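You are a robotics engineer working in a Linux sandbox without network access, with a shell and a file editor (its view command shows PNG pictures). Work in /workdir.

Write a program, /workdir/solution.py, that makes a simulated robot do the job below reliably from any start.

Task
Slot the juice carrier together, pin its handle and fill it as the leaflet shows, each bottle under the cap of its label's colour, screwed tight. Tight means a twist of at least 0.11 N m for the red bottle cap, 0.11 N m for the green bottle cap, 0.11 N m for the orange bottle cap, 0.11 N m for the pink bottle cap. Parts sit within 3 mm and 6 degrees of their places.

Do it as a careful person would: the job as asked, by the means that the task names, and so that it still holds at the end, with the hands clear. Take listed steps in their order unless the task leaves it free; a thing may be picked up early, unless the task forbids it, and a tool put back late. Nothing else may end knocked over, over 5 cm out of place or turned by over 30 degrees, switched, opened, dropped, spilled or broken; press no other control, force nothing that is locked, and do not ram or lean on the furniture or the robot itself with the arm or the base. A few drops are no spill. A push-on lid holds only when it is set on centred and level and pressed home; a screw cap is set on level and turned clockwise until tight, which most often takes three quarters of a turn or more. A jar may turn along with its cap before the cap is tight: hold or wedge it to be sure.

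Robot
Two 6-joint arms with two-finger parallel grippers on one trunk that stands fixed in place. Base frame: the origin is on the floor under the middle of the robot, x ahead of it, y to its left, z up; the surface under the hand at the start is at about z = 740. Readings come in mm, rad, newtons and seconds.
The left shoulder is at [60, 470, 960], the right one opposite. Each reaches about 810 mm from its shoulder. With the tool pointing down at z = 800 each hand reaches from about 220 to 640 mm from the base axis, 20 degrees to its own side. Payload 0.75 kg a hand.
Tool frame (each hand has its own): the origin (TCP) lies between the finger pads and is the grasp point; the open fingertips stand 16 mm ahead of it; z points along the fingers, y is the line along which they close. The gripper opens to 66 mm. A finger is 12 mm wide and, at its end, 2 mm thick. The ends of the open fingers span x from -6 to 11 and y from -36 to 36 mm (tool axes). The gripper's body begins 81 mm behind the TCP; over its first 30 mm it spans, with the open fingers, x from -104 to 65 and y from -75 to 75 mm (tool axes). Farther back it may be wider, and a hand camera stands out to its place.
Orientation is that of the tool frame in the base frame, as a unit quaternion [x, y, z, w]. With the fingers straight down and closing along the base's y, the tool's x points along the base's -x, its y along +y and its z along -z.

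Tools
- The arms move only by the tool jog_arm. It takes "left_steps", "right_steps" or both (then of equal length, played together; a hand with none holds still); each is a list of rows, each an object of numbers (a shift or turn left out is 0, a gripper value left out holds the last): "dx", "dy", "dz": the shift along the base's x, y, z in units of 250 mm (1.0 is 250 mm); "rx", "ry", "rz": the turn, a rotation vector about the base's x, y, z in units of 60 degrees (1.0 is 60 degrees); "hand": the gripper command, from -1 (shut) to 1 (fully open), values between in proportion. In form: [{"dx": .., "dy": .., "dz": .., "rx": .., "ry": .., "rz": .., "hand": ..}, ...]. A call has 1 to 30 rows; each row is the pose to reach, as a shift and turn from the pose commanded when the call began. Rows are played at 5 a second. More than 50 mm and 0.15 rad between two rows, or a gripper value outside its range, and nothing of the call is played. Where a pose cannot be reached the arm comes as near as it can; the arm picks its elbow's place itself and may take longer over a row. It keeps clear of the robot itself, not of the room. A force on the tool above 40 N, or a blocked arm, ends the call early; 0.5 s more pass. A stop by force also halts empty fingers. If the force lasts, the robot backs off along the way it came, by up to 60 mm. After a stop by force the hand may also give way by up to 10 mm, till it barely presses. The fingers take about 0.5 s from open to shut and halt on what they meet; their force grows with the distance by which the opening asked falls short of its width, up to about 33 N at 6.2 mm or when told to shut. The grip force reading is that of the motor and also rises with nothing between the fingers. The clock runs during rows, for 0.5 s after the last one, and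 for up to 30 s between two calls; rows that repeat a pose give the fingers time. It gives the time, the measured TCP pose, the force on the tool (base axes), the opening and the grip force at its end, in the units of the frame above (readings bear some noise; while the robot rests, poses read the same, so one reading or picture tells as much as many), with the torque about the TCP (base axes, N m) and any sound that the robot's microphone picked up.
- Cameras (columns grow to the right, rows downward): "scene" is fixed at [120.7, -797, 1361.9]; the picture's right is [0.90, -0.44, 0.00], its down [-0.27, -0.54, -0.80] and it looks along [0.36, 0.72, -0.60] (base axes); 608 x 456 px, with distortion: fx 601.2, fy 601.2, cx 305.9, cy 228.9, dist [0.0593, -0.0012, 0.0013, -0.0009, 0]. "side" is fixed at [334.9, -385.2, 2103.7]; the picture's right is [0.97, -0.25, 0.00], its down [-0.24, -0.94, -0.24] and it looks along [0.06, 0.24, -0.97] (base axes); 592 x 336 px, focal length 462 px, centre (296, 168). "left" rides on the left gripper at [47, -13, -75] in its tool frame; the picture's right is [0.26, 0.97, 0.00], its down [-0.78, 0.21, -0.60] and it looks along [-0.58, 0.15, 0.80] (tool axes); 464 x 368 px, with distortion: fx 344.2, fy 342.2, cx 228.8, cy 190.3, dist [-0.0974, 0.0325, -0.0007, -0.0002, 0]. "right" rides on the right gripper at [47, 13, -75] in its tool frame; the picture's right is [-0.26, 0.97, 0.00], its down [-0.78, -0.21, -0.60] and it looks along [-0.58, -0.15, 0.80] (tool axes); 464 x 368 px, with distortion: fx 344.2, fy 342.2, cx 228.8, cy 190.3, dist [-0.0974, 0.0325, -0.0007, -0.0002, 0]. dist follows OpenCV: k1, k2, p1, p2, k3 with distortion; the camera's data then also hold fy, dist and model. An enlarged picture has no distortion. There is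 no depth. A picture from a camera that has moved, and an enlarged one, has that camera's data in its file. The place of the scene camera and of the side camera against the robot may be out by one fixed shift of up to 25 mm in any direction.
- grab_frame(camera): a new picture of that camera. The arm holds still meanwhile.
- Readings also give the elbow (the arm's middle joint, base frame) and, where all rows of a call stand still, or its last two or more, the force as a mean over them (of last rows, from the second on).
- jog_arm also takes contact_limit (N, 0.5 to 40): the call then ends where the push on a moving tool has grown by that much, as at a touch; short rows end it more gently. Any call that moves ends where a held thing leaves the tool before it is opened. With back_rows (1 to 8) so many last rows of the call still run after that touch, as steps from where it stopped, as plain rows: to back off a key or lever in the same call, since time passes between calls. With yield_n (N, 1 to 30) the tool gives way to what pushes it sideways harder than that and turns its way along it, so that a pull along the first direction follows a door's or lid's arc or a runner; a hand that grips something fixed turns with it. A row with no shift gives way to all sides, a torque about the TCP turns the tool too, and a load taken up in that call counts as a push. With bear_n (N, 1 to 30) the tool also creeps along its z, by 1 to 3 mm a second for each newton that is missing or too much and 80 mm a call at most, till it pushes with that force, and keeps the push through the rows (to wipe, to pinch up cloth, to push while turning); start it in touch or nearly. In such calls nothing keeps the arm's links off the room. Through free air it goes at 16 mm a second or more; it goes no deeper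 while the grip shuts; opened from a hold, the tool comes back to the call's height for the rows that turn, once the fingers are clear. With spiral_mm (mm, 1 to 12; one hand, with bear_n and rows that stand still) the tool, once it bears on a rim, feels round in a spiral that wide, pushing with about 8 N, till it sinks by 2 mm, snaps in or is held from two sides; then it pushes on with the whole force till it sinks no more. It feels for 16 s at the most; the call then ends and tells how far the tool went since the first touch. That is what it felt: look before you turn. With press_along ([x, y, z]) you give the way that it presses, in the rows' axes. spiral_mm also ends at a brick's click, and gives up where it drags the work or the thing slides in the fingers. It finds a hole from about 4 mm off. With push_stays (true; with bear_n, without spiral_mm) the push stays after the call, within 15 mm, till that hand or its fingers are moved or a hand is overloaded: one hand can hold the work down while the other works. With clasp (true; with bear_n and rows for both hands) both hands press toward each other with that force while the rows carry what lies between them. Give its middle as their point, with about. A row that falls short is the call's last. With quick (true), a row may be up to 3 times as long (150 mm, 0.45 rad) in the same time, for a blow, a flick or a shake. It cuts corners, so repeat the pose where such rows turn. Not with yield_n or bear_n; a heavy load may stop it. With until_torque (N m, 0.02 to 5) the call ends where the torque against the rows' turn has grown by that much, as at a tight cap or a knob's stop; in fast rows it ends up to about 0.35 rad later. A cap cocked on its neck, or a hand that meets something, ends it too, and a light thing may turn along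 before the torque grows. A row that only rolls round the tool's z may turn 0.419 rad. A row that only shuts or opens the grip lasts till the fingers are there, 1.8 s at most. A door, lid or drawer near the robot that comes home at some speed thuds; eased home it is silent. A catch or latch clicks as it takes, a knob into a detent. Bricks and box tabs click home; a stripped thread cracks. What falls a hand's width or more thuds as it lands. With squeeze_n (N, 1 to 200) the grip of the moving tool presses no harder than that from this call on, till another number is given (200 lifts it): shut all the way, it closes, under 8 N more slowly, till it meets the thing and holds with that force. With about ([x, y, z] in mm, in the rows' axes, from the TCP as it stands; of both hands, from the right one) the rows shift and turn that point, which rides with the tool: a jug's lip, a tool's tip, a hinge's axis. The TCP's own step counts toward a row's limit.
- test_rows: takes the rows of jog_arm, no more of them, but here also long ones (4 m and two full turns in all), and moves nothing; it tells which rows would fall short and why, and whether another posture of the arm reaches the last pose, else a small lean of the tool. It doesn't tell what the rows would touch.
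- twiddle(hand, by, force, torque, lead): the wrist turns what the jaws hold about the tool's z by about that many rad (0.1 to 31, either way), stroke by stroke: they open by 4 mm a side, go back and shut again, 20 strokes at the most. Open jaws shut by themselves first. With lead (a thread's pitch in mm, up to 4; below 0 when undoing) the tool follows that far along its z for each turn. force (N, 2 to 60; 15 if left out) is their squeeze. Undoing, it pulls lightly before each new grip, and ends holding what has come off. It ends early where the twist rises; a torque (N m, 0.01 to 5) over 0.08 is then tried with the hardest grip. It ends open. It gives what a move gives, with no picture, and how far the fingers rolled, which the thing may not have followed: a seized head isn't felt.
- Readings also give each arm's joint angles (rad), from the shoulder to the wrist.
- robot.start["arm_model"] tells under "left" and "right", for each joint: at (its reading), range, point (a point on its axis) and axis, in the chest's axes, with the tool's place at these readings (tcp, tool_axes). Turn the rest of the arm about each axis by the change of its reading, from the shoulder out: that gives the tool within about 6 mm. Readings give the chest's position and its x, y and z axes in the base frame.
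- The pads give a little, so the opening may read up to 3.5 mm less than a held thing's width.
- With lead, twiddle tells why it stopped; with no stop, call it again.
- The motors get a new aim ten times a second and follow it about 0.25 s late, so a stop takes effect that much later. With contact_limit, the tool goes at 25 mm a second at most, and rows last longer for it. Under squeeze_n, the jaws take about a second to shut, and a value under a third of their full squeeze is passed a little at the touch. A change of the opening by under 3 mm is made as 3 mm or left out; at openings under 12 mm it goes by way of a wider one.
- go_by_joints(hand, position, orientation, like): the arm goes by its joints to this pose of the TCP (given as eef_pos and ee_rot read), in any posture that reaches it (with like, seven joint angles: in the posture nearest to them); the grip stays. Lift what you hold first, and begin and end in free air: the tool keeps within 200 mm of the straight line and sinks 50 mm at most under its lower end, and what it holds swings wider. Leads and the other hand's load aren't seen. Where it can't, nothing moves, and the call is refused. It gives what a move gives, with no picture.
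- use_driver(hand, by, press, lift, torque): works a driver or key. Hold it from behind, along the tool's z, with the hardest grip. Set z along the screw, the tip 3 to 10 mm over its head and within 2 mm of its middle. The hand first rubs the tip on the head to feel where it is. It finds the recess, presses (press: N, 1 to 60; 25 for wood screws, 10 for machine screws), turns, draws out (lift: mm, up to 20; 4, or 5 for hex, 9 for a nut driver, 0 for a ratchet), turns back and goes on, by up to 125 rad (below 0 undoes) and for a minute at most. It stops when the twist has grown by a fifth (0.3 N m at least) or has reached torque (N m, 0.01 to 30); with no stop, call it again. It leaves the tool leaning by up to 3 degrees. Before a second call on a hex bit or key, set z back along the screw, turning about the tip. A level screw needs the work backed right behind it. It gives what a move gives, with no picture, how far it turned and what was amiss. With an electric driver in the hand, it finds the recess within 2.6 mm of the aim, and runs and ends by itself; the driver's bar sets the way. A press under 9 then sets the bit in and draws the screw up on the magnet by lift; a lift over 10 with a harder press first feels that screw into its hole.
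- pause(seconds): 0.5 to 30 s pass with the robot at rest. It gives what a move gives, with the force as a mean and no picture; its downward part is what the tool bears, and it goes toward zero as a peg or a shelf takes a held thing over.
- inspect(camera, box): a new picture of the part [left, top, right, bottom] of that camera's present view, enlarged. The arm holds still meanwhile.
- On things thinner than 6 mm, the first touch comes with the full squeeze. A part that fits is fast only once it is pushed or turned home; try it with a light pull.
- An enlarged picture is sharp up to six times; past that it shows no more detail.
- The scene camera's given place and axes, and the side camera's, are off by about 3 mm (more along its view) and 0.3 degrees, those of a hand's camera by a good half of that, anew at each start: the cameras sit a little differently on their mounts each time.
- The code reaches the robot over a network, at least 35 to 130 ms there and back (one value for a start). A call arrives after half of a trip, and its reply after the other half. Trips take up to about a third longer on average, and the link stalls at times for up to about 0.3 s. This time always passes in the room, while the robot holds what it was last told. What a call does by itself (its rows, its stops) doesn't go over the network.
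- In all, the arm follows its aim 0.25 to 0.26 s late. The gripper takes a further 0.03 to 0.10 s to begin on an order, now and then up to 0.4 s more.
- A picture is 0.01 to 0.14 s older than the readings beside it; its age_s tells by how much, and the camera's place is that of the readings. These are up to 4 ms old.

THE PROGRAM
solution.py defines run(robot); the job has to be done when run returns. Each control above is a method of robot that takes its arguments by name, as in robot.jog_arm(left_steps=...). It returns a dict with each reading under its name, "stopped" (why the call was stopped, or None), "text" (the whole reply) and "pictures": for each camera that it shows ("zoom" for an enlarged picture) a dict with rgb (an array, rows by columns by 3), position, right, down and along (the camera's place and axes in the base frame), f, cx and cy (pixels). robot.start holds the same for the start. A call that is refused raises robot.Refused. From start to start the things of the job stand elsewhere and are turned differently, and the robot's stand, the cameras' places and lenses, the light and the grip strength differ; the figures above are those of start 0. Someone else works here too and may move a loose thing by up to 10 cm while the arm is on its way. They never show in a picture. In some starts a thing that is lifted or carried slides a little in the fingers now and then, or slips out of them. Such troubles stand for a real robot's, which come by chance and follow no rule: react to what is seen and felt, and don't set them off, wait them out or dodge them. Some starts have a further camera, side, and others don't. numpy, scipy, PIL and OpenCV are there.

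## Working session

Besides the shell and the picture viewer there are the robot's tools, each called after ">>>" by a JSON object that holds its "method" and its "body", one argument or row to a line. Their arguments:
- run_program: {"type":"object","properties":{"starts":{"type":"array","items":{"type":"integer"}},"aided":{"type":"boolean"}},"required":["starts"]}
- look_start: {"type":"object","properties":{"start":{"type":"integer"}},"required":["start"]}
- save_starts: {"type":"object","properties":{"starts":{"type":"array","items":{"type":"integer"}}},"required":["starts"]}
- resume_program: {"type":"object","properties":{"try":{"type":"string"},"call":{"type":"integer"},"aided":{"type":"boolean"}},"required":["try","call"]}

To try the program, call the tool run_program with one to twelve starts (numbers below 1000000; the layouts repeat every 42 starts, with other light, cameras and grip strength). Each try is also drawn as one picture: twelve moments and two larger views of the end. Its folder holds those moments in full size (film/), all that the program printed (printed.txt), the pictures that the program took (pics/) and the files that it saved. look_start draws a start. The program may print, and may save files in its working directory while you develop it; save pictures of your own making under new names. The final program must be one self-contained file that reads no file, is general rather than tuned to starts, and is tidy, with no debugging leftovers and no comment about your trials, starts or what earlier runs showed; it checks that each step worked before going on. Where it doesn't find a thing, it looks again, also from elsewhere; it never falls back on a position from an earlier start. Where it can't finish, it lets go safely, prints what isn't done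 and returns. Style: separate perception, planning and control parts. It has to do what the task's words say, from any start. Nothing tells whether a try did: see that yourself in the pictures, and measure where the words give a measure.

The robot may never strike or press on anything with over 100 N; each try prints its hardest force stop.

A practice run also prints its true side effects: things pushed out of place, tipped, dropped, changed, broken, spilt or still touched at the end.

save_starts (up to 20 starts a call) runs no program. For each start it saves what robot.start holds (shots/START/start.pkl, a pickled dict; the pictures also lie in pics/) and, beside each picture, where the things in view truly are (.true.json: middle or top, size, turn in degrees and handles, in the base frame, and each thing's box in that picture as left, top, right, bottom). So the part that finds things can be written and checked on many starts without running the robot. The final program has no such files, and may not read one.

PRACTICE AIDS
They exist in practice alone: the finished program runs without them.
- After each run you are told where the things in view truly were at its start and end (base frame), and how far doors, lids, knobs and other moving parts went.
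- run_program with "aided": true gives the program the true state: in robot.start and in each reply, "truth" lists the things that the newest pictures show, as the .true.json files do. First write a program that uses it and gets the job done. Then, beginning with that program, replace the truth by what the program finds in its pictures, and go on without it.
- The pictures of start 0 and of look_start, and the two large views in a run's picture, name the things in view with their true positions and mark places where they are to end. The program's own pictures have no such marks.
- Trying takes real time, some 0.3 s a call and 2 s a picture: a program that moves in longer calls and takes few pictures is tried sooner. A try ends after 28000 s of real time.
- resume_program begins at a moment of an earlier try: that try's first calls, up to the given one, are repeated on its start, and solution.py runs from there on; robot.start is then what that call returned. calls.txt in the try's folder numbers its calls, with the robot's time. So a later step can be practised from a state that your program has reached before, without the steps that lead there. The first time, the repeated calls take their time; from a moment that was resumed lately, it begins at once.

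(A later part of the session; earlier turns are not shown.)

```bash
cd /workdir && for s in 52 53 61 42 54 55 56; do echo "=== $s"; grep -E "TROUBLE|AUDIT|CHECK|!c|FAILED|moved" runs/041_start$s/log.txt | cut -c1-420; done
```

```text
=== 52
TROUBLE 0 Missing('the floor is not where it should be') 283 (look) (sight_load)
TROUBLE 1 Missing('the floor is not where it should be') 308 (look) (sight_load)
TROUBLE 2 Missing('the floor is not where it should be') 353 (look) (sight_load)
TROUBLE 3 Missing('the floor is not where it should be') 445 (look) (sight_load)
TROUBLE 4 Missing('the floor is not where it should be') 455 (look) (sight_load)
=== 53
AUDIT cross boa [-0.  -0.1  1. ] y0 t0 | cross boa [0. 0. 1.] y0 t0 | cross boa [0.  0.1 1. ] y0 t0 | side boar [ 0.1 -0.   1. ] y0 t0 | side boar [-0.1  0.   1. ] y0 t0 | handle bo [0. 0. 1.] y0 t0 | locking p [ 0.8 -0.6  0.8] y3 t15 | locking p [ 0.9 -0.6  0.8] y0 t4
AUDIT cross boa [-0.4 -0.4  1. ] y0 t0 | cross boa [-0.  0.  1.] y0 t0 | cross boa [-0.  -0.9  1. ] y0 t0 | side boar [-0.4 -0.8  1. ] y0 t0 | side boar [ 0.  -0.5  1. ] y0 t0 | handle bo [ 0.5 -0.9  1. ] y0 t1 | locking p [ 0.3 -1.9  0.8] y2 t15 | locking p [-0.8 -2.   0.8] y-2 t15 | pomegrana [-0.2 -1.1  1.2] y0 t0 | apple jui [0.6 0.7 1.2] y0 t0 | orange ju [-0.2  0.6  1.2] y0 t0 | raspberry [ 2.  -0.2  1.2] y0 t0
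TROUBLE 0 OutOfReach('the pin cannot be reached') 1797 (seat_pin) (reach)
CHECK orange [0.2 0.4]
CHECK pink [2.3 0.2]
CHECK red [ 0.4 -1.2]
CHECK green [0.6 0.2]
AUDIT cross boa [-0.3  0.4  1. ] y0 t0 | cross boa [0. 0. 1.] y0 t0 | cross boa [ 0.3 -0.4  1. ] y0 t0 | side boar [-0.4 -0.3  1. ] y0 t0 | side boar [ 1.1 -0.4  1. ] y0 t0 | handle bo [0. 0. 1.] y0 t0 | locking p [ 0.2 -0.5  0.8] y-1 t2 | locking p [-0.1 -1.4  0.8] y39 t93 | pomegrana [ 0.3 -0.7  1.2] y0 t0 | apple jui [0.7 0.3 1.2] y0 t0 | orange ju [0.8 1.1 1.2] y0 t0 | raspberry [-0.4 -0.7  1.2] y0 t0 | red bottl
=== 61
AUDIT cross boa [-0.2  0.5  1. ] y-1 t0 | cross boa [0. 0. 1.] y-1 t0 | cross boa [ 0.2 -0.5  1. ] y-1 t0 | side boar [-0.5 -0.2  1. ] y0 t0 | side boar [0.5 0.2 1. ] y0 t0 | handle bo [0. 0. 1.] y0 t0 | locking p [ 0.7 -0.4  0.8] y2 t15 | locking p [ 0.5 -1.   0.8] y0 t2
   !c1258 jog_arm stopped in row 7 (right hand): the force on the tool passed its limit at 40 N (the readings are from after the stop); the commanded pose is now the measured one ['stopped in row 7 (right hand): the force on the tool passed its limit at 40 N (the readings are from after the stop); the commanded pose is now the measured one']
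AUDIT cross boa [-0.6 -0.2  1. ] y0 t0 | cross boa [-0.8 -0.6  1. ] y0 t0 | cross boa [-0.8  0.3  1. ] y0 t0 | side boar [-1.3 -0.5  1. ] y0 t0 | side boar [-0.9  0.   1. ] y0 t0 | handle bo [-0.8 -0.6  1. ] y0 t0 | locking p [-0.1 -1.   0.8] y2 t15 | locking p [-1.  -0.8  0.8] y-2 t15 | pomegrana [-1.  -1.   1.2] y0 t0 | apple jui [-0.2  0.5  1.2] y0 t0 | orange ju [-1.2 -0.4  1.2] y0 t0 | raspberry [0.2 0.4 1.2] y0
CHECK orange [-0.8  0.1]
CHECK pink [ 0.4 -0. ]
CHECK red [-0.6 -1.2]
CHECK green [0.4 0.2]
AUDIT cross boa [-0.6 -0.2  1. ] y0 t0 | cross boa [-0.8 -0.6  1. ] y0 t0 | cross boa [-0.8  0.3  1. ] y0 t0 | side boar [-0.5  0.1  1. ] y0 t0 | side boar [-0.9  0.   1. ] y0 t0 | handle bo [ 0. -0.  1.] y0 t0 | locking p [-0.9 -1.7  0.8] y1 t3 | locking p [-0.4 -1.6  0.8] y1 t2 | pomegrana [-1.  -1.   1.2] y0 t0 | apple jui [-0.2  0.5  1.2] y0 t0 | orange ju [-1.2 -0.4  1.2] y0 t0 | raspberry [0.2 0.4 1.2] y0 t0 | 
=== 42
moved? red bottle ['scene']
AUDIT cross boa [0.1 0.8 1. ] y0 t0 | cross boa [0.3 0.9 1. ] y0 t0 | cross boa [0.2 0.2 1. ] y0 t0 | side boar [-0.4  1.1  1. ] y0 t0 | side boar [0.2 1.1 1. ] y0 t0 | handle bo [-0.9  0.3  1. ] y0 t0 | locking p [ 0.2 -0.4  0.8] y-2 t3 | locking p [0.3 0.1 0.8] y1 t8
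AUDIT cross boa [0.1 0.8 1. ] y0 t1 | cross boa [-0.  0.  1.] y0 t1 | cross boa [0.2 0.2 1. ] y0 t1 | side boar [ 0.2 -0.2  1. ] y0 t2 | side boar [ 0.8 -0.1  1. ] y0 t0 | handle bo [-0.  0.  1.] y0 t0 | locking p [-0.1 -1.4  0.8] y0 t15 | locking p [-0.1 -0.9  0.8] y1 t15 | pomegrana [-1.3  0.8  1.2] y0 t0 | apple jui [-1.4  0.   1.2] y0 t0 | orange ju [-0.1  1.6  1.2] y0 t0 | raspberry [ 1.3 -0.8  1.2] y0 t0 | red 
CHECK orange [-0.2  1. ]
CHECK pink [ 0.8 -0.4]
CHECK red [-1.5  0.6]
CHECK green [-1.4 -0.1]
AUDIT cross boa [0.1 0.8 1. ] y0 t0 | cross boa [-0.  0.  1.] y0 t0 | cross boa [-0.1 -0.8  1. ] y0 t0 | side boar [-0.8  0.1  1. ] y0 t1 | side boar [-0.2  0.2  1. ] y0 t0 | handle bo [-0.  0.  1.] y0 t0 | locking p [ 0.2 -0.4  0.8] y-1 t2 | locking p [-0.7  0.4  0.8] y0 t2 | pomegrana [-1.3  0.8  1.2] y0 t0 | apple jui [-1.4  0.   1.2] y0 t0 | orange ju [-0.1  1.6  1.2] y0 t0 | raspberry [ 1.3 -0.8  1.2] y0 t0 | re
=== 54
AUDIT cross boa [-0.  -0.2  1. ] y0 t0 | cross boa [0. 0. 1.] y0 t0 | cross boa [0.  0.2 1. ] y0 t0 | side boar [ 0.2 -0.   1. ] y0 t0 | side boar [-0.2  0.   1. ] y0 t0 | handle bo [0. 0. 1.] y0 t0 | locking p [-0.3 -1.   0.8] y0 t2 | locking p [ 0.6 -1.2  0.8] y2 t15
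   !c1311 jog_arm stopped in row 7 (left hand): the force on the tool passed its limit at 40 N (the readings are from after the stop); the commanded pose is now the measured one ['stopped in row 7 (left hand): the force on the tool passed its limit at 40 N (the readings are from after the stop); the commanded pose is now the measured one']
AUDIT cross boa [ 0.3 -0.3  1. ] y0 t1 | cross boa [0. 0. 1.] y0 t1 | cross boa [ 0.3 -0.4  1. ] y0 t1 | side boar [ 0.3 -1.1  1. ] y0 t1 | side boar [-0.3 -0.3  1. ] y0 t0 | handle bo [ 0.7 -0.7  1. ] y0 t1 | locking p [-0.1 -1.4  0.8] y2 t15 | locking p [-0.6 -2.6  0.8] y1 t15 | pomegrana [-0.4  0.   1.2] y0 t0 | apple jui [ 1.4 -0.4  1.2] y0 t0 | orange ju [ 0.7 -0.4  1.2] y0 t0 | raspberry [ 0.4 -0.   1.2] y0 t0 
CHECK orange [0.6 0.1]
CHECK pink [0.8 0.2]
CHECK red [-0.3  0.8]
CHECK green [ 0.8 -0.5]
AUDIT cross boa [ 0.3 -0.3  1. ] y0 t0 | cross boa [0. 0. 1.] y0 t0 | cross boa [-0.3  0.3  1. ] y0 t0 | side boar [ 1.  -0.4  1. ] y0 t0 | side boar [-0.3 -0.3  1. ] y0 t0 | handle bo [0. 0. 1.] y0 t0 | locking p [-0.1  0.   0.8] y2 t3 | locking p [ 0.2 -1.9  0.8] y0 t3 | pomegrana [0.4 0.7 1.2] y0 t0 | apple jui [ 1.4 -0.4  1.2] y0 t0 | orange ju [ 0.7 -0.4  1.2] y0 t0 | raspberry [ 0.4 -0.   1.2] y0 t0 | red bottl
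=== 55
AUDIT cross boa [-0.  -0.1  1. ] y0 t0 | cross boa [0. 0. 1.] y0 t0 | cross boa [-0.  -0.9  1. ] y0 t0 | side boar [-0.9  0.   1. ] y0 t0 | side boar [-0.1  0.   1. ] y0 t0 | handle bo [-1. -1.  1.] y0 t0 | locking p [-0.2 -1.6  0.8] y0 t2 | locking p [-1.2 -0.6  0.8] y-4 t15
TROUBLE 0 Missing('the orange bottle is not where it should be') 766 (misfit) (seating)
   !c1271 jog_arm stopped in row 2 (right hand): the force on the tool passed its limit at 40 N (the readings are from after the stop); the commanded pose is now the measured one ['stopped in row 2 (right hand): the force on the tool passed its limit at 40 N (the readings are from after the stop); the commanded pose is now the measured one']
AUDIT cross boa [0.  0.9 1. ] y0 t0 | cross boa [0. 1. 1.] y0 t0 | cross boa [0.  0.1 1. ] y0 t0 | side boar [ 0.1 -0.   1. ] y0 t2 | side boar [0.9 1.  1. ] y0 t0 | handle bo [0. 1. 1.] y0 t0 | locking p [-0.2 -1.6  0.8] y1 t15 | locking p [-0.2 -0.6  0.8] y-3 t15 | pomegrana [-0.4  1.5  1.2] y0 t0 | apple jui [0.6 1.5 1.2] y0 t0 | orange ju [-0.6 -0.5  1.2] y0 t0 | raspberry [-0.5  0.6  1.2] y0 t0 | red bottl [-0.4
TROUBLE 0 OutOfReach('the pin cannot be reached') 1835 (seat_pin) (reach)
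TROUBLE 1 OutOfReach('the pin cannot be reached') 1885 (seat_pin) (reach)
TROUBLE 2 OutOfReach('the pin cannot be reached') 1938 (seat_pin) (reach)
TROUBLE 3 OutOfReach('the pin cannot be reached') 1988 (seat_pin) (reach)
TROUBLE 4 OutOfReach('the pin cannot be reached') 2039 (seat_pin) (reach)
CHECK orange [-1.  -0.7]
CHECK pink [-0.9 -0. ]
CHECK red [-0.6  1. ]
CHECK green [0.1 1.2]
AUDIT cross boa [-0.2 -0.6  1. ] y0 t0 | cross boa [0. 0. 1.] y0 t0 | cross boa [-0.1 -0.3  1. ] y0 t0 | side boar [ 0.6 -0.2  1. ] y0 t0 | side boar [ 0.3 -0.1  1. ] y0 t0 | handle bo [ 1.  -0.3  1. ] y0 t0 | locking p [ 0.6 -1.8  0.8] y1 t15 | locking p [ 0.5 -0.4  0.8] y0 t4 | pomegrana [-0.1  0.2  1.2] y0 t0 | apple jui [1.  0.6 1.2] y0 t0 | orange ju [-0.1 -0.8  1.2] y0 t0 | raspberry [ 0.1 -0.2  1.2] y0 t0 | re
=== 56
AUDIT cross boa [-0.  -0.1  1. ] y0 t0 | cross boa [0. 0. 1.] y0 t0 | cross boa [0.  0.1 1. ] y0 t0 | side boar [ 0.1 -0.   1. ] y0 t0 | side boar [-0.1  0.   1. ] y0 t0 | handle bo [0. 0. 1.] y0 t0 | locking p [-0.1 -0.6  0.8] y0 t2 | locking p [ 0.8 -0.6  0.8] y1 t2
   !c892 jog_arm stopped in row 6 (right hand): the held thing left the tool; the commanded pose is now the measured one ['stopped in row 6 (right hand): the held thing left the tool; the commanded pose is now the measured one']
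TROUBLE 0 Missing('the red bottle is not where it should be') 892 (follow) (send)
TROUBLE 0 Trouble('the green cap does not get tight') 2047 (tighten_cap) (tighten)
AUDIT cross boa [1. 0. 1.] y0 t1 | cross boa [1. 0. 1.] y0 t1 | cross boa [1. 0. 1.] y0 t1 | side boar [1. 0. 1.] y0 t0 | side boar [1. 0. 1.] y0 t0 | handle bo [1. 0. 1.] y0 t0 | locking p [-0.  -1.1  0.8] y-2 t15 | locking p [ 1.  -2.1  0.8] y2 t15 | pomegrana [0.  0.  1.2] y0 t0 | apple jui [1.  0.  1.2] y0 t0 | orange ju [ 0.  -1.   1.2] y0 t0 | raspberry [0.  0.  1.2] y0 t0 | red bottl [ 0.   0.  -0.5] y0 t0 | g
CHECK orange [-0.1 -1.2]
CHECK pink [-0.4 -0.2]
CHECK red [-0.2  0.3]
CHECK green [ 0.3 -0. ]
AUDIT cross boa [0. 0. 1.] y0 t0 | cross boa [0. 0. 1.] y0 t0 | cross boa [0. 0. 1.] y0 t0 | side boar [0. 0. 1.] y0 t0 | side boar [0. 0. 1.] y0 t0 | handle bo [0. 0. 1.] y0 t0 | locking p [-0.  -0.1  0.8] y0 t2 | locking p [ 0.  -0.1  0.8] y0 t2 | pomegrana [0.  0.  1.2] y0 t0 | apple jui [0.  0.  1.2] y0 t0 | orange ju [ 0.  -1.   1.2] y0 t0 | raspberry [-1.   0.   1.2] y0 t0 | red bottl [ 0.   0.  -0.5] y0 t0 | g
```

```bash
cd /workdir && sed -n '/== step 2/,$p' runs/041_start52/log.txt | grep -v "adv" | cut -c1-240 | head -90
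```

```text
== step 2 slotting in board 1 (cross) call 59 t 92.0 real 202 peak MB 353 now 318 cpu 45
plan cross (left 0.75 0.00 22 0.00 [])
#2 c64 sight cross left+scene m0.97/262 [-0.2 0.0 -0.4 | -0.0 -0.1 0.0] sd [0.4 0.2 0.5] colour 1
close_in miss [-0.2  0.4  0.4]
width 5.10
#3 c76 load cross left+scene m0.98/231 [0.1 -0.1 -0.6 | -0.5 0.2 0.3] sd [0.2 0.2 0.5] m1.00/220 [0.2 0.2 -0.1 | -0.1 -0.0 -0.0] sd [0.1 0.2 0.4]
#4 c79 load cross left+scene m0.99/228 [-0.0 -0.1 0.0 | -0.0 -0.0 -0.1] sd [0.2 0.2 0.5] m1.00/200 [-0.2 -0.1 -0.2 | -0.1 -0.1 0.0] sd [0.1 0.2 0.4]
#5 c96 seat cross left+scene m0.98/266 [-1.3 0.3 0.3 | -0.2 -0.0 -0.1] sd [0.2 0.2 0.3] m0.99/347 [-0.4 -0.9 -0.3 | -0.0 -0.2 0.1] sd [0.1 0.2 0.2]
MISFIT cross [-0.3 -0.1 0.5 | -0.1 0.0 -0.2]
== step 3 slotting in board 2 (cross) call 96 t 178.2 real 255 peak MB 353 now 318 cpu 47
plan cross (left 0.76 0.00 22 0.00 [])
#6 c101 sight cross left+scene m0.97/252 [-0.2 -0.1 -0.4 | -0.0 -0.1 0.0] sd [0.4 0.2 0.5] colour 1
close_in miss [-0.5  0.8  0.8]
width 5.10
#7 c115 load cross left+scene m0.97/223 [0.0 -0.0 0.1 | -0.2 -0.0 0.2] sd [0.2 0.2 0.3] m0.98/563 [-0.2 -0.1 0.4 | 0.1 -0.2 -0.0] sd [0.1 0.1 0.2]
#8 c118 load cross left+scene m0.99/220 [0.0 -0.1 -0.0 | -0.1 -0.0 -0.0] sd [0.2 0.2 0.3] m0.98/509 [-0.0 0.2 0.2 | 0.1 -0.2 0.0] sd [0.1 0.1 0.2]
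#9 c132 seat cross left+scene m0.98/264 [-0.3 0.0 0.1 | 0.0 0.1 0.1] sd [0.2 0.2 0.2] m0.99/713 [0.0 -0.2 -0.1 | 0.1 -0.1 -0.1] sd [0.1 0.1 0.2]
MISFIT cross [-0.1 0.1 0.5 | -0.1 0.1 0.1]
== step 4 slotting in board 3 (cross) call 132 t 224.0 real 297 peak MB 353 now 318 cpu 49
plan cross (left 0.78 10.00 22 0.00 [])
#10 c137 sight cross left+scene m0.97/237 [-0.1 0.2 -0.3 | 0.1 -0.1 -0.0] sd [0.5 0.2 0.5] colour 1
close_in miss [ 0.5 -0.4  0.6]
width 5.10
#11 c150 load cross left+scene m0.99/224 [0.2 -0.1 -0.4 | -0.3 0.1 0.2] sd [0.2 0.2 0.3] m0.98/623 [-0.3 0.0 0.0 | 0.0 -0.3 0.1] sd [0.1 0.1 0.2]
#12 c153 load cross left+scene m1.00/225 [-0.0 -0.1 -0.2 | -0.2 0.0 -0.0] sd [0.2 0.2 0.3] m0.97/577 [0.1 -0.0 0.1 | -0.0 -0.3 0.0] sd [0.1 0.1 0.2]
#13 c168 seat cross left+scene m0.97/255 [-0.5 -0.3 -0.2 | 0.0 0.1 -0.0] sd [0.2 0.2 0.3] m0.96/741 [0.2 -0.3 -0.0 | -0.1 -0.3 -0.0] sd [0.1 0.1 0.2]
MISFIT cross [-0.3 -0.1 -0.1 | 0.0 -0.1 0.0]
== step 5 slotting in board 4 (side) call 168 t 269.8 real 341 peak MB 353 now 318 cpu 50
plan side (left 2.27 30.00 22 12.00 [])
#14 c173 sight side left+scene m0.98/307 [-0.8 -0.2 0.1 | 0.1 -0.0 0.0] sd [0.7 0.2 0.6] colour 1
close_in miss [0.2 0.4 0.5]
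width 5.10
#15 c185 load side left+scene m0.99/227 [0.9 -0.0 -0.3 | 0.0 0.0 0.1] sd [0.5 0.1 0.3] m0.97/876 [0.1 -0.2 0.4 | 0.1 -0.3 -0.1] sd [0.2 0.1 0.2]
#16 c188 load side left+scene m0.98/227 [0.1 -0.0 -0.1 | 0.0 0.0 -0.0] sd [0.5 0.1 0.3] m0.98/855 [-0.0 0.0 0.4 | 0.0 -0.2 0.1] sd [0.1 0.1 0.2]
#17 c208 seat side left+scene m0.99/192 [0.4 0.4 -0.1 | -0.0 0.2 -0.2] sd [0.5 0.2 0.4] m0.97/860 [0.5 0.3 0.5 | -0.1 -0.2 0.0] sd [0.2 0.1 0.2]
MISFIT side [-0.2 0.1 -0.3 | 0.1 0.2 -0.2]
== step 6 slotting in board 5 (side) call 208 t 321.8 real 388 peak MB 353 now 318 cpu 52
plan side (left 3.26 25.00 12 12.00 [])
#18 c213 sight side left+scene m1.00/241 [-0.2 -0.7 -0.0 | 0.0 -0.1 0.1] sd [0.7 0.2 0.8] colour 1
close_in miss [-0.4 -0.4  0.1]
width 5.10
#19 c227 load side left+scene m0.99/225 [0.5 -0.1 -0.7 | -0.1 0.1 0.0] sd [0.6 0.1 0.4] m0.98/989 [0.0 0.1 0.3 | 0.0 -0.3 -0.1] sd [0.3 0.1 0.3]
#20 c230 load side left+scene m1.00/223 [-0.2 0.0 0.2 | 0.0 0.0 0.0] sd [0.6 0.1 0.4] m0.98/952 [-0.2 0.0 0.4 | -0.0 -0.3 -0.0] sd [0.3 0.1 0.3]
#21 c246 seat side left+scene m0.99/205 [0.1 0.2 -0.2 | -0.0 0.2 -0.2] sd [0.5 0.2 0.4] m0.97/965 [0.2 0.2 0.2 | -0.0 -0.2 -0.0] sd [0.2 0.1 0.2]
MISFIT side [-0.2 -0.0 0.1 | 0.0 0.1 -0.2]
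== step 7 slotting in board 6 (handle) call 246 t 370.4 real 431 peak MB 353 now 318 cpu 54
plan handle (left 0.50 15.00 22 0.00 [])
#22 c251 sight handle left+scene m1.00/459 [-0.6 -0.2 0.2 | 0.0 -0.0 -0.0] sd [0.9 0.2 0.7] colour 1
close_in miss [-0.   0.6 -0. ]
width 5.10
#23 c264 load handle left+scene m0.92/363 [0.6 0.3 -0.8 | 0.1 0.1 0.1] sd [0.4 0.1 0.4] m0.97/1254 [-0.5 -0.2 -0.0 | 0.1 -0.2 0.0] sd [0.2 0.1 0.3]
#24 c267 load handle left+scene m0.94/361 [0.1 -0.0 -0.2 | -0.0 0.0 -0.1] sd [0.4 0.1 0.4] m0.97/1288 [0.4 0.2 0.0 | 0.0 -0.1 -0.0] sd [0.2 0.1 0.3]
again 0.95 0.63 0.93 0.63 [-5.1 0.9 -0.9 | 0.4 1.6 0.2]
#25 c282 load handle left+scene m0.95/364 [-3.4 0.9 0.4 | 0.4 1.5 0.3] sd [0.4 0.1 0.4] m0.63/1290 [0.8 -0.3 0.8 | -0.6 -0.4 0.1] sd [0.2 0.1 0.3]
TROUBLE 0 Missing('the floor is not where it should be') 283 (look) (sight_load)
#26 c286 relocate floor scene+scene m0.00/0 [2.3 0.9 0.0 | 0.0 0.0 0.1] sd [0. 0. 0.] sure 0.78
again 0.96 0.71 0.95 0.71 [4.1 -0.2 -0.2 | -0.1 -1.8 -0.2]
#27 c289 load handle left+scene m0.96/363 [3.1 -0.2 0.1 | -0.1 -1.5 -0.2] sd [0.5 0.1 0.5] m0.71/1227 [-3.0 -1.2 0.6 | -0.2 0.1 0.0] sd [0.3 0.1 0.4]
again 0.96 0.67 0.96 0.67 [0.7 -0.1 -0.1 | -0.0 -0.2 0.0]
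#28 c292 load handle left+scene m0.96/362 [0.8 -0.1 -0.1 | -0.0 -0.3 0.0] sd [0.5 0.1 0.5] m0.67/1232 [0.1 -0.2 0.2 | 0.0 -0.0 -0.0] sd [0.3 0.1 0.4]
again 0.95 0.67 0.96 0.67 [8.0 1.0 1.7 | 0.6 -3.9 0.0]
#29 c307 load handle left+scene m0.95/374 [7.6 1.0 1.7 | 0.6 -3.8 0.0] sd [0.5 0.1 0.5] m0.67/1272 [-0.5 -0.1 0.9 | 0.0 0.1 -0.0] sd [0.3 0.1 0.4]
TROUBLE 1 Missing('the floor is not where it should be') 308 (look) (sight_load)
#30 c311 relocate floor scene+scene m0.00/0 [2.0 1.1 0.0 | 0.0 0.0 -0.1] sd [0. 0. 0.] sure 0.79
again 0.93 0.68 0.95 0.67 [1.6 -0.5 -0.6 | -0.3 -0.5 -0.0]
#31 c314 load handle left+scene m0.93/365 [1.4 -0.4 -0.8 | -0.3 -0.4 -0.0] sd [0.5 0.1 0.5] m0.68/1300 [-1.7 -1.1 0.1 | -0.0 0.1 -0.1] sd [0.2 0.1 0.4]
again 0.94 0.67 0.94 0.67 [-0.9 -0.0 0.1 | 0.0 0.0 -0.0]
#32 c317 load handle left+scene m0.94/363 [-0.3 -0.0 0.3 | 0.0 0.1 -0.0] sd [0.4 0.1 0.4] m0.67/1323 [-0.4 -0.2 0.4 | 0.0 -0.0 -0.0] sd [0.2 0.1 0.3]
again 0.91 0.67 0.92 0.67 [-1.6 0.3 -0.4 | 0.1 0.8 0.1]
#33 c334 load handle left+scene m0.91/366 [-1.2 0.3 -0.2 | 0.1 0.6 0.2] sd [0.4 0.1 0.4] m0.67/1344 [0.7 -0.0 0.5 | -0.0 0.0 0.2] sd [0.2 0.1 0.3]
again 0.95 0.66 0.96 0.67 [-0.2 0.8 -0.6 | 0.3 0.2 0.0]
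#34 c352 load handle left+scene m0.95/368 [0.2 0.8 -0.2 | 0.4 -0.0 0.0] sd [0.4 0.1 0.4] m0.66/1343 [-0.3 -0.2 -0.0 | -0.1 0.1 0.0] sd [0.2 0.1 0.3]
TROUBLE 2 Missing('the floor is not where it should be') 353 (look) (sight_load)
#35 c370 relocate floor scene+scene m0.00/0 [0.9 0.9 0.0 | 0.0 0.0 0.0] sd [0. 0. 0.] sure 0.78
plan handle (left 0.50 15.00 22 0.00 [])
#36 c375 sight handle left+scene m0.98/457 [-0.3 -0.0 0.1 | 0.0 -0.0 -0.2] sd [0.9 0.2 0.8] colour 1
close_in miss [0.7 0.  0.2]
width 5.10
again 0.93 0.68 0.92 0.68 [-2.0 2.4 -0.5 | 1.2 1.0 0.1]
#37 c388 load handle left+scene m0.93/372 [-0.1 2.4 -0.4 | 1.2 0.3 0.2] sd [0.4 0.1 0.4] m0.68/1249 [-1.3 -1.1 1.0 | -0.2 0.0 0.1] sd [0.3 0.1 0.4]
again 0.98 0.67 0.97 0.67 [-0.1 -0.1 1.1 | 0.0 -0.2 -0.0]
#38 c391 load handle left+scene m0.98/368 [-0.0 -0.0 0.7 | 0.0 -0.1 -0.0] sd [0.5 0.1 0.4] m0.67/1259 [-0.9 -0.1 0.8 | -0.0 -0.1 -0.1] sd [0.2 0.1 0.4]
again 0.95 0.67 0.96 0.68 [0.1 -0.9 0.6 | -0.4 -0.2 -0.1]
#39 c411 load handle left+scene m0.95/362 [0.4 -0.9 0.1 | -0.4 -0.2 -0.1] sd [0.5 0.1 0.4] m0.67/1268 [-0.2 0.5 0.8 | 0.1 -0.1 -0.2] sd [0.2 0.1 0.4]
again 0.95 0.68 0.95 0.69 [0.3 -0.4 -0.6 | -0.2 0.0 0.1]
#40 c427 load handle left+scene m0.95/364 [0.4 -0.4 -0.5 | -0.2 -0.0 0.1] sd [0.5 0.1 0.4] m0.68/1249 [0.6 -0.0 0.9 | 0.2 -0.1 0.1] sd [0.2 0.1 0.4]
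again 0.95 0.67 0.95 0.66 [-3.0 1.1 -0.7 | 0.5 1.3 -0.0]
#41 c444 load handle left+scene m0.95/367 [-1.6 1.1 -0.3 | 0.5 0.7 0.0] sd [0.4 0.1 0.4] m0.67/1299 [-0.3 -0.2 0.3 | 0.1 -0.1 0.2] sd [0.2 0.1 0.3]
TROUBLE 3 Missing('the floor is not where it should be') 445 (look) (sight_load)
#42 c448 relocate floor scene+scene m0.00/0 [2.9 1.2 0.0 | 0.0 0.0 0.2] sd [0. 0. 0.] sure 0.78
```

View /workdir/runs/041_start52/film.png

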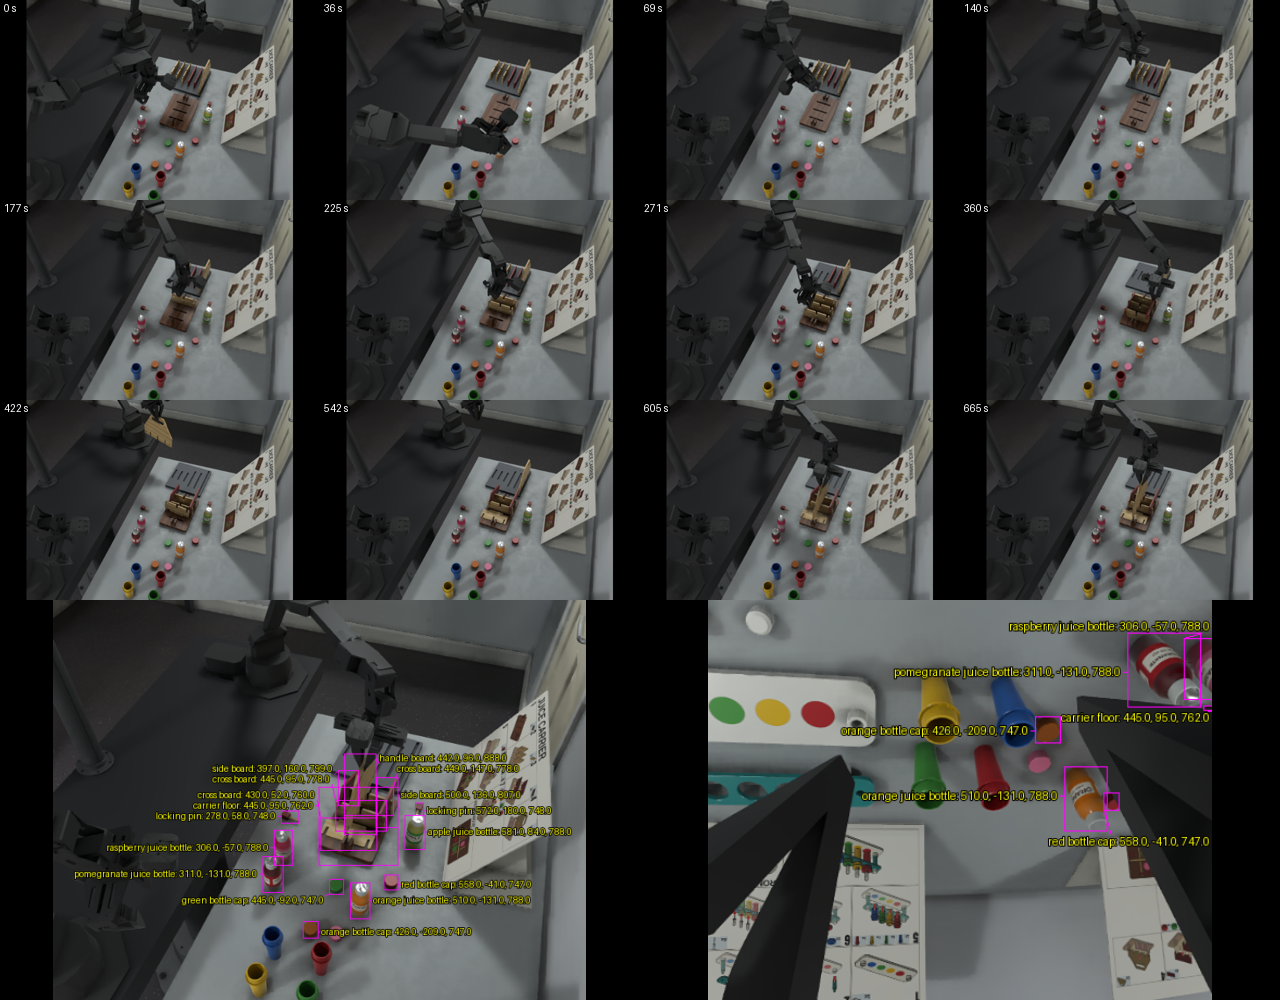

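```bash
cd /workdir && sed -n '/#23 c264/,/#26 c286/p' runs/041_start52/log.txt | cut -c1-240; sed -n '262,284p' runs/041_start52/calls.txt | cut -c1-220; python -c "
import cv2,numpy as np
a=[cv2.imread('runs/041_start52/d%03d.jpg'%k) for k in (24,25)]
cv2.imwrite('v/a.png',np.vstack(a))"; ls runs/041_start52/ | head -80
```

```text
#23 c264 load handle left+scene m0.92/363 [0.6 0.3 -0.8 | 0.1 0.1 0.1] sd [0.4 0.1 0.4] m0.97/1254 [-0.5 -0.2 -0.0 | 0.1 -0.2 0.0] sd [0.2 0.1 0.3]
#24 c267 load handle left+scene m0.94/361 [0.1 -0.0 -0.2 | -0.0 0.0 -0.1] sd [0.4 0.1 0.4] m0.97/1288 [0.4 0.2 0.0 | 0.0 -0.1 -0.0] sd [0.2 0.1 0.3]
   adv 49.93 46.96 [-0.8  0.7 -0. ]
   adv 46.93 45.49 [-0.5  0.6 -0. ]
   adv 18.93 23.36 [-1.7 -6.   0. ]
again 0.95 0.63 0.93 0.63 [-5.1 0.9 -0.9 | 0.4 1.6 0.2]
#25 c282 load handle left+scene m0.95/364 [-3.4 0.9 0.4 | 0.4 1.5 0.3] sd [0.4 0.1 0.4] m0.63/1290 [0.8 -0.3 0.8 | -0.6 -0.4 0.1] sd [0.2 0.1 0.3]
TROUBLE 0 Missing('the floor is not where it should be') 283 (look) (sight_load)
#26 c286 relocate floor scene+scene m0.00/0 [2.3 0.9 0.0 | 0.0 0.0 0.1] sd [0. 0. 0.] sure 0.78
262 394.9 s jog_arm
263 395.1 s grab_frame
264 395.2 s inspect
265 396.6 s jog_arm
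266 396.7 s grab_frame
267 396.8 s inspect
268 398.0 s jog_arm
269 399.0 s jog_arm
270 400.0 s jog_arm
271 401.4 s jog_arm
272 402.6 s jog_arm
273 403.9 s jog_arm
274 405.3 s jog_arm
275 406.7 s jog_arm
276 408.1 s jog_arm
277 409.5 s jog_arm
278 410.9 s jog_arm
279 413.7 s jog_arm
280 414.7 s jog_arm
281 414.8 s grab_frame
282 414.9 s inspect
283 417.0 s jog_arm
284 421.6 s jog_arm
calls.txt
ck01.bin
ck02.bin
ck03.bin
ck04.bin
ck05.bin
ck06.bin
ck07.bin
ck98.bin
ck99.bin
d001.jpg
d002.jpg
d003.jpg
d004.jpg
d005.jpg
d006.jpg
d007.jpg
d008.jpg
d009.jpg
d010.jpg
d011.jpg
d012.jpg
d013.jpg
d014.jpg
d015.jpg
d016.jpg
d017.jpg
d018.jpg
d019.jpg
d020.jpg
d021.jpg
d022.jpg
d023.jpg
d024.jpg
d025.jpg
d026.jpg
d027.jpg
d028.jpg
d029.jpg
d030.jpg
d031.jpg
d032.jpg
d033.jpg
d034.jpg
d035.jpg
d036.jpg
d037.jpg
d038.jpg
d039.jpg
d040.jpg
d041.jpg
d042.jpg
d043.jpg
d044.jpg
film
film.png
log.txt
pics
printed.txt
solution.py
```

View /workdir/v/a.png

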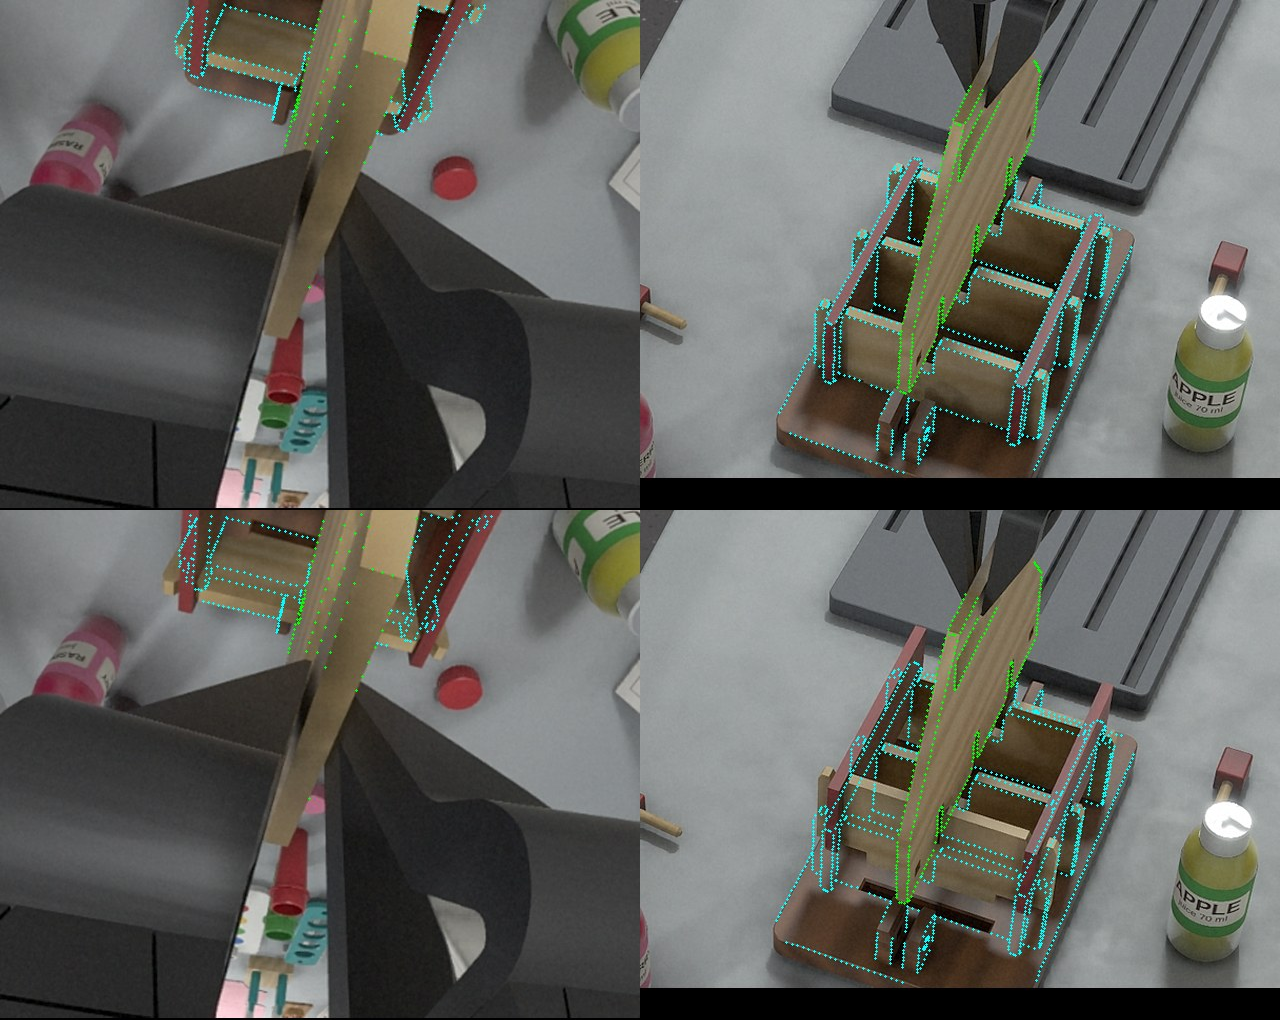

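```bash
cd /workdir && for f in runs/0{33,34,35,37,40,41}_start*/log.txt; do echo -n "$f: "; sed -n '/== step 7/,/== step 8/p' $f | grep adv | awk '$2<43' | tr -s ' ' | tr '\n' ';'; echo; done 2>/dev/null | cut -c1-230
```

```text
runs/033_start19/log.txt: 
runs/033_start20/log.txt: 
runs/033_start22/log.txt: 
runs/033_start23/log.txt: 
runs/033_start25/log.txt: 
runs/033_start26/log.txt: 
runs/033_start29/log.txt: 
runs/033_start30/log.txt: 
runs/034_start10/log.txt: 
runs/034_start15/log.txt: 
runs/034_start18/log.txt: 
runs/034_start6/log.txt: 
runs/034_start9/log.txt: 
runs/035_start15/log.txt:  adv 0.00 1.42 [ 0.6 -0.5 -0. ];
runs/035_start16/log.txt:  adv 1.24 3.55 [ 0.2 -0.3 -0. ]; adv 0.00 0.27 [ 0.3 -0.3 -0. ];
runs/035_start2/log.txt:  adv 0.00 1.00 [ 2. -0.2 -0. ];
runs/035_start20/log.txt:  adv 0.00 0.73 [ 0.7 -0.7 -0. ];
runs/035_start3/log.txt:  adv 0.00 1.00 [ 2.4 -0.3 0. ];
runs/035_start9/log.txt:  adv 38.37 41.28 [-0.6 0.2 0. ]; adv 33.37 37.06 [-0.5 -0.8 -0. ]; adv 28.37 31.73 [-0.6 -0. 0. ]; adv 23.37 25.77 [-0.7 0.8 0. ]; adv 18.37 20.58 [-0.6 0.7 0. ]; adv 13.37 16.98 [-0.5 0.6 0. ]; adv 8.37 1
runs/037_start46/log.txt: 
runs/037_start48/log.txt: 
runs/037_start49/log.txt:  adv 41.81 45.32 [ 1. -0.5 -0. ]; adv 36.81 39.81 [0.6 0.3 0. ]; adv 31.81 34.28 [0.5 0.6 0. ]; adv 26.81 29.27 [0.7 0.7 0. ]; adv 21.81 24.18 [1. 0.7 0. ]; adv 16.81 20.99 [1.6 0.2 0. ]; adv 37.00 39.07 
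runs/037_start50/log.txt: 
runs/037_start52/log.txt: 
runs/037_start53/log.txt: 
runs/037_start60/log.txt: 
runs/037_start61/log.txt: 
runs/040_start46/log.txt:  adv 0.00 -0.11 [-0.4 0.3 0. ];
runs/040_start48/log.txt:  adv 42.76 45.18 [ 1.3 -0.2 0. ]; adv 32.76 35.19 [ 1.8 -0.9 0. ]; adv 27.76 31.20 [ 1.7 -0.5 0. ]; adv 22.76 25.55 [ 1.5 -0.5 0. ]; adv 17.76 20.61 [ 1.2 -0.4 0. ]; adv 12.76 15.12 [ 1.2 -0.4 0. ]; adv 7
runs/040_start50/log.txt:  adv 31.91 34.55 [-0.1 -1.9 0. ]; adv 21.91 24.21 [ 0.2 -1.7 0. ]; adv 16.91 19.45 [-0.4 -1.9 0. ]; adv 0.00 1.99 [ 0.9 -1.4 0. ];
runs/040_start52/log.txt:  adv 27.00 29.31 [ 0.9 -0.4 0. ]; adv 22.00 24.14 [ 1.4 -0.7 0. ]; adv 17.00 20.00 [ 0.6 -0.4 0. ]; adv 12.00 14.37 [ 1.3 -0.4 0. ]; adv 7.00 10.11 [ 1.1 -0.5 0. ]; adv 2.00 4.77 [ 1.4 -1.1 0. ]; adv 0.00
runs/040_start53/log.txt:  adv 0.00 0.02 [-0.5 0.7 0. ];
runs/040_start60/log.txt:  adv 0.00 0.79 [0.5 0.8 0. ];
runs/040_start61/log.txt:  adv 32.64 34.90 [ 0.4 -0.1 -0. ]; adv 22.64 25.27 [ 1.5 -0.7 -0. ]; adv 17.64 19.76 [ 0.4 -0.1 -0. ]; adv 7.64 10.01 [ 0.2 -0.5 -0. ]; adv 2.64 5.07 [ 0.1 -0.3 -0. ]; adv 0.00 1.98 [ 0.5 -0.6 -0. ];
runs/041_start42/log.txt:  adv 0.00 -0.50 [-1.1 0.7 -0. ];
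runs/041_start52/log.txt:  adv 18.93 23.36 [-1.7 -6. 0. ]; adv 32.85 35.50 [-0.6 0.6 -0. ]; adv 27.85 31.77 [ 0.8 -0.6 0. ]; adv 22.85 29.11 [-0.4 -3.7 0. ]; adv 3.41 6.27 [ 0.5 -1.2 0. ]; adv 0.00 5.92 [ 1.8 -1.2 0. ]; adv 2.00 6
runs/041_start53/log.txt:  adv 0.00 0.69 [1.1 0.4 0. ];
runs/041_start54/log.txt:  adv 0.00 -0.43 [-0.8 0.7 0. ];
runs/041_start55/log.txt:  adv 42.64 46.92 [ 1.8 -0.5 0. ]; adv 42.00 44.88 [-0.2 -2.3 0. ]; adv 37.00 39.21 [-0.5 -1.5 0. ]; adv 32.00 34.46 [-0.3 -1.3 0. ]; adv 27.00 30.96 [-0. -1.9 0. ]; adv 22.00 25.48 [ 0.5 -2. 0. ]; adv 17.
runs/041_start56/log.txt:  adv 41.94 44.80 [ 1.2 -0.1 0. ]; adv 36.94 41.12 [ 1.7 -0.9 0. ]; adv 42.00 44.74 [ 0.4 -2.2 -0. ]; adv 37.00 40.38 [ 0.2 -1.9 -0. ]; adv 32.00 34.80 [ 0.4 -2. -0. ]; adv 27.00 30.59 [ 0.3 -1.7 -0. ]; ad
runs/041_start61/log.txt:  adv 0.00 0.42 [ 1.2 -0.6 -0. ];
```

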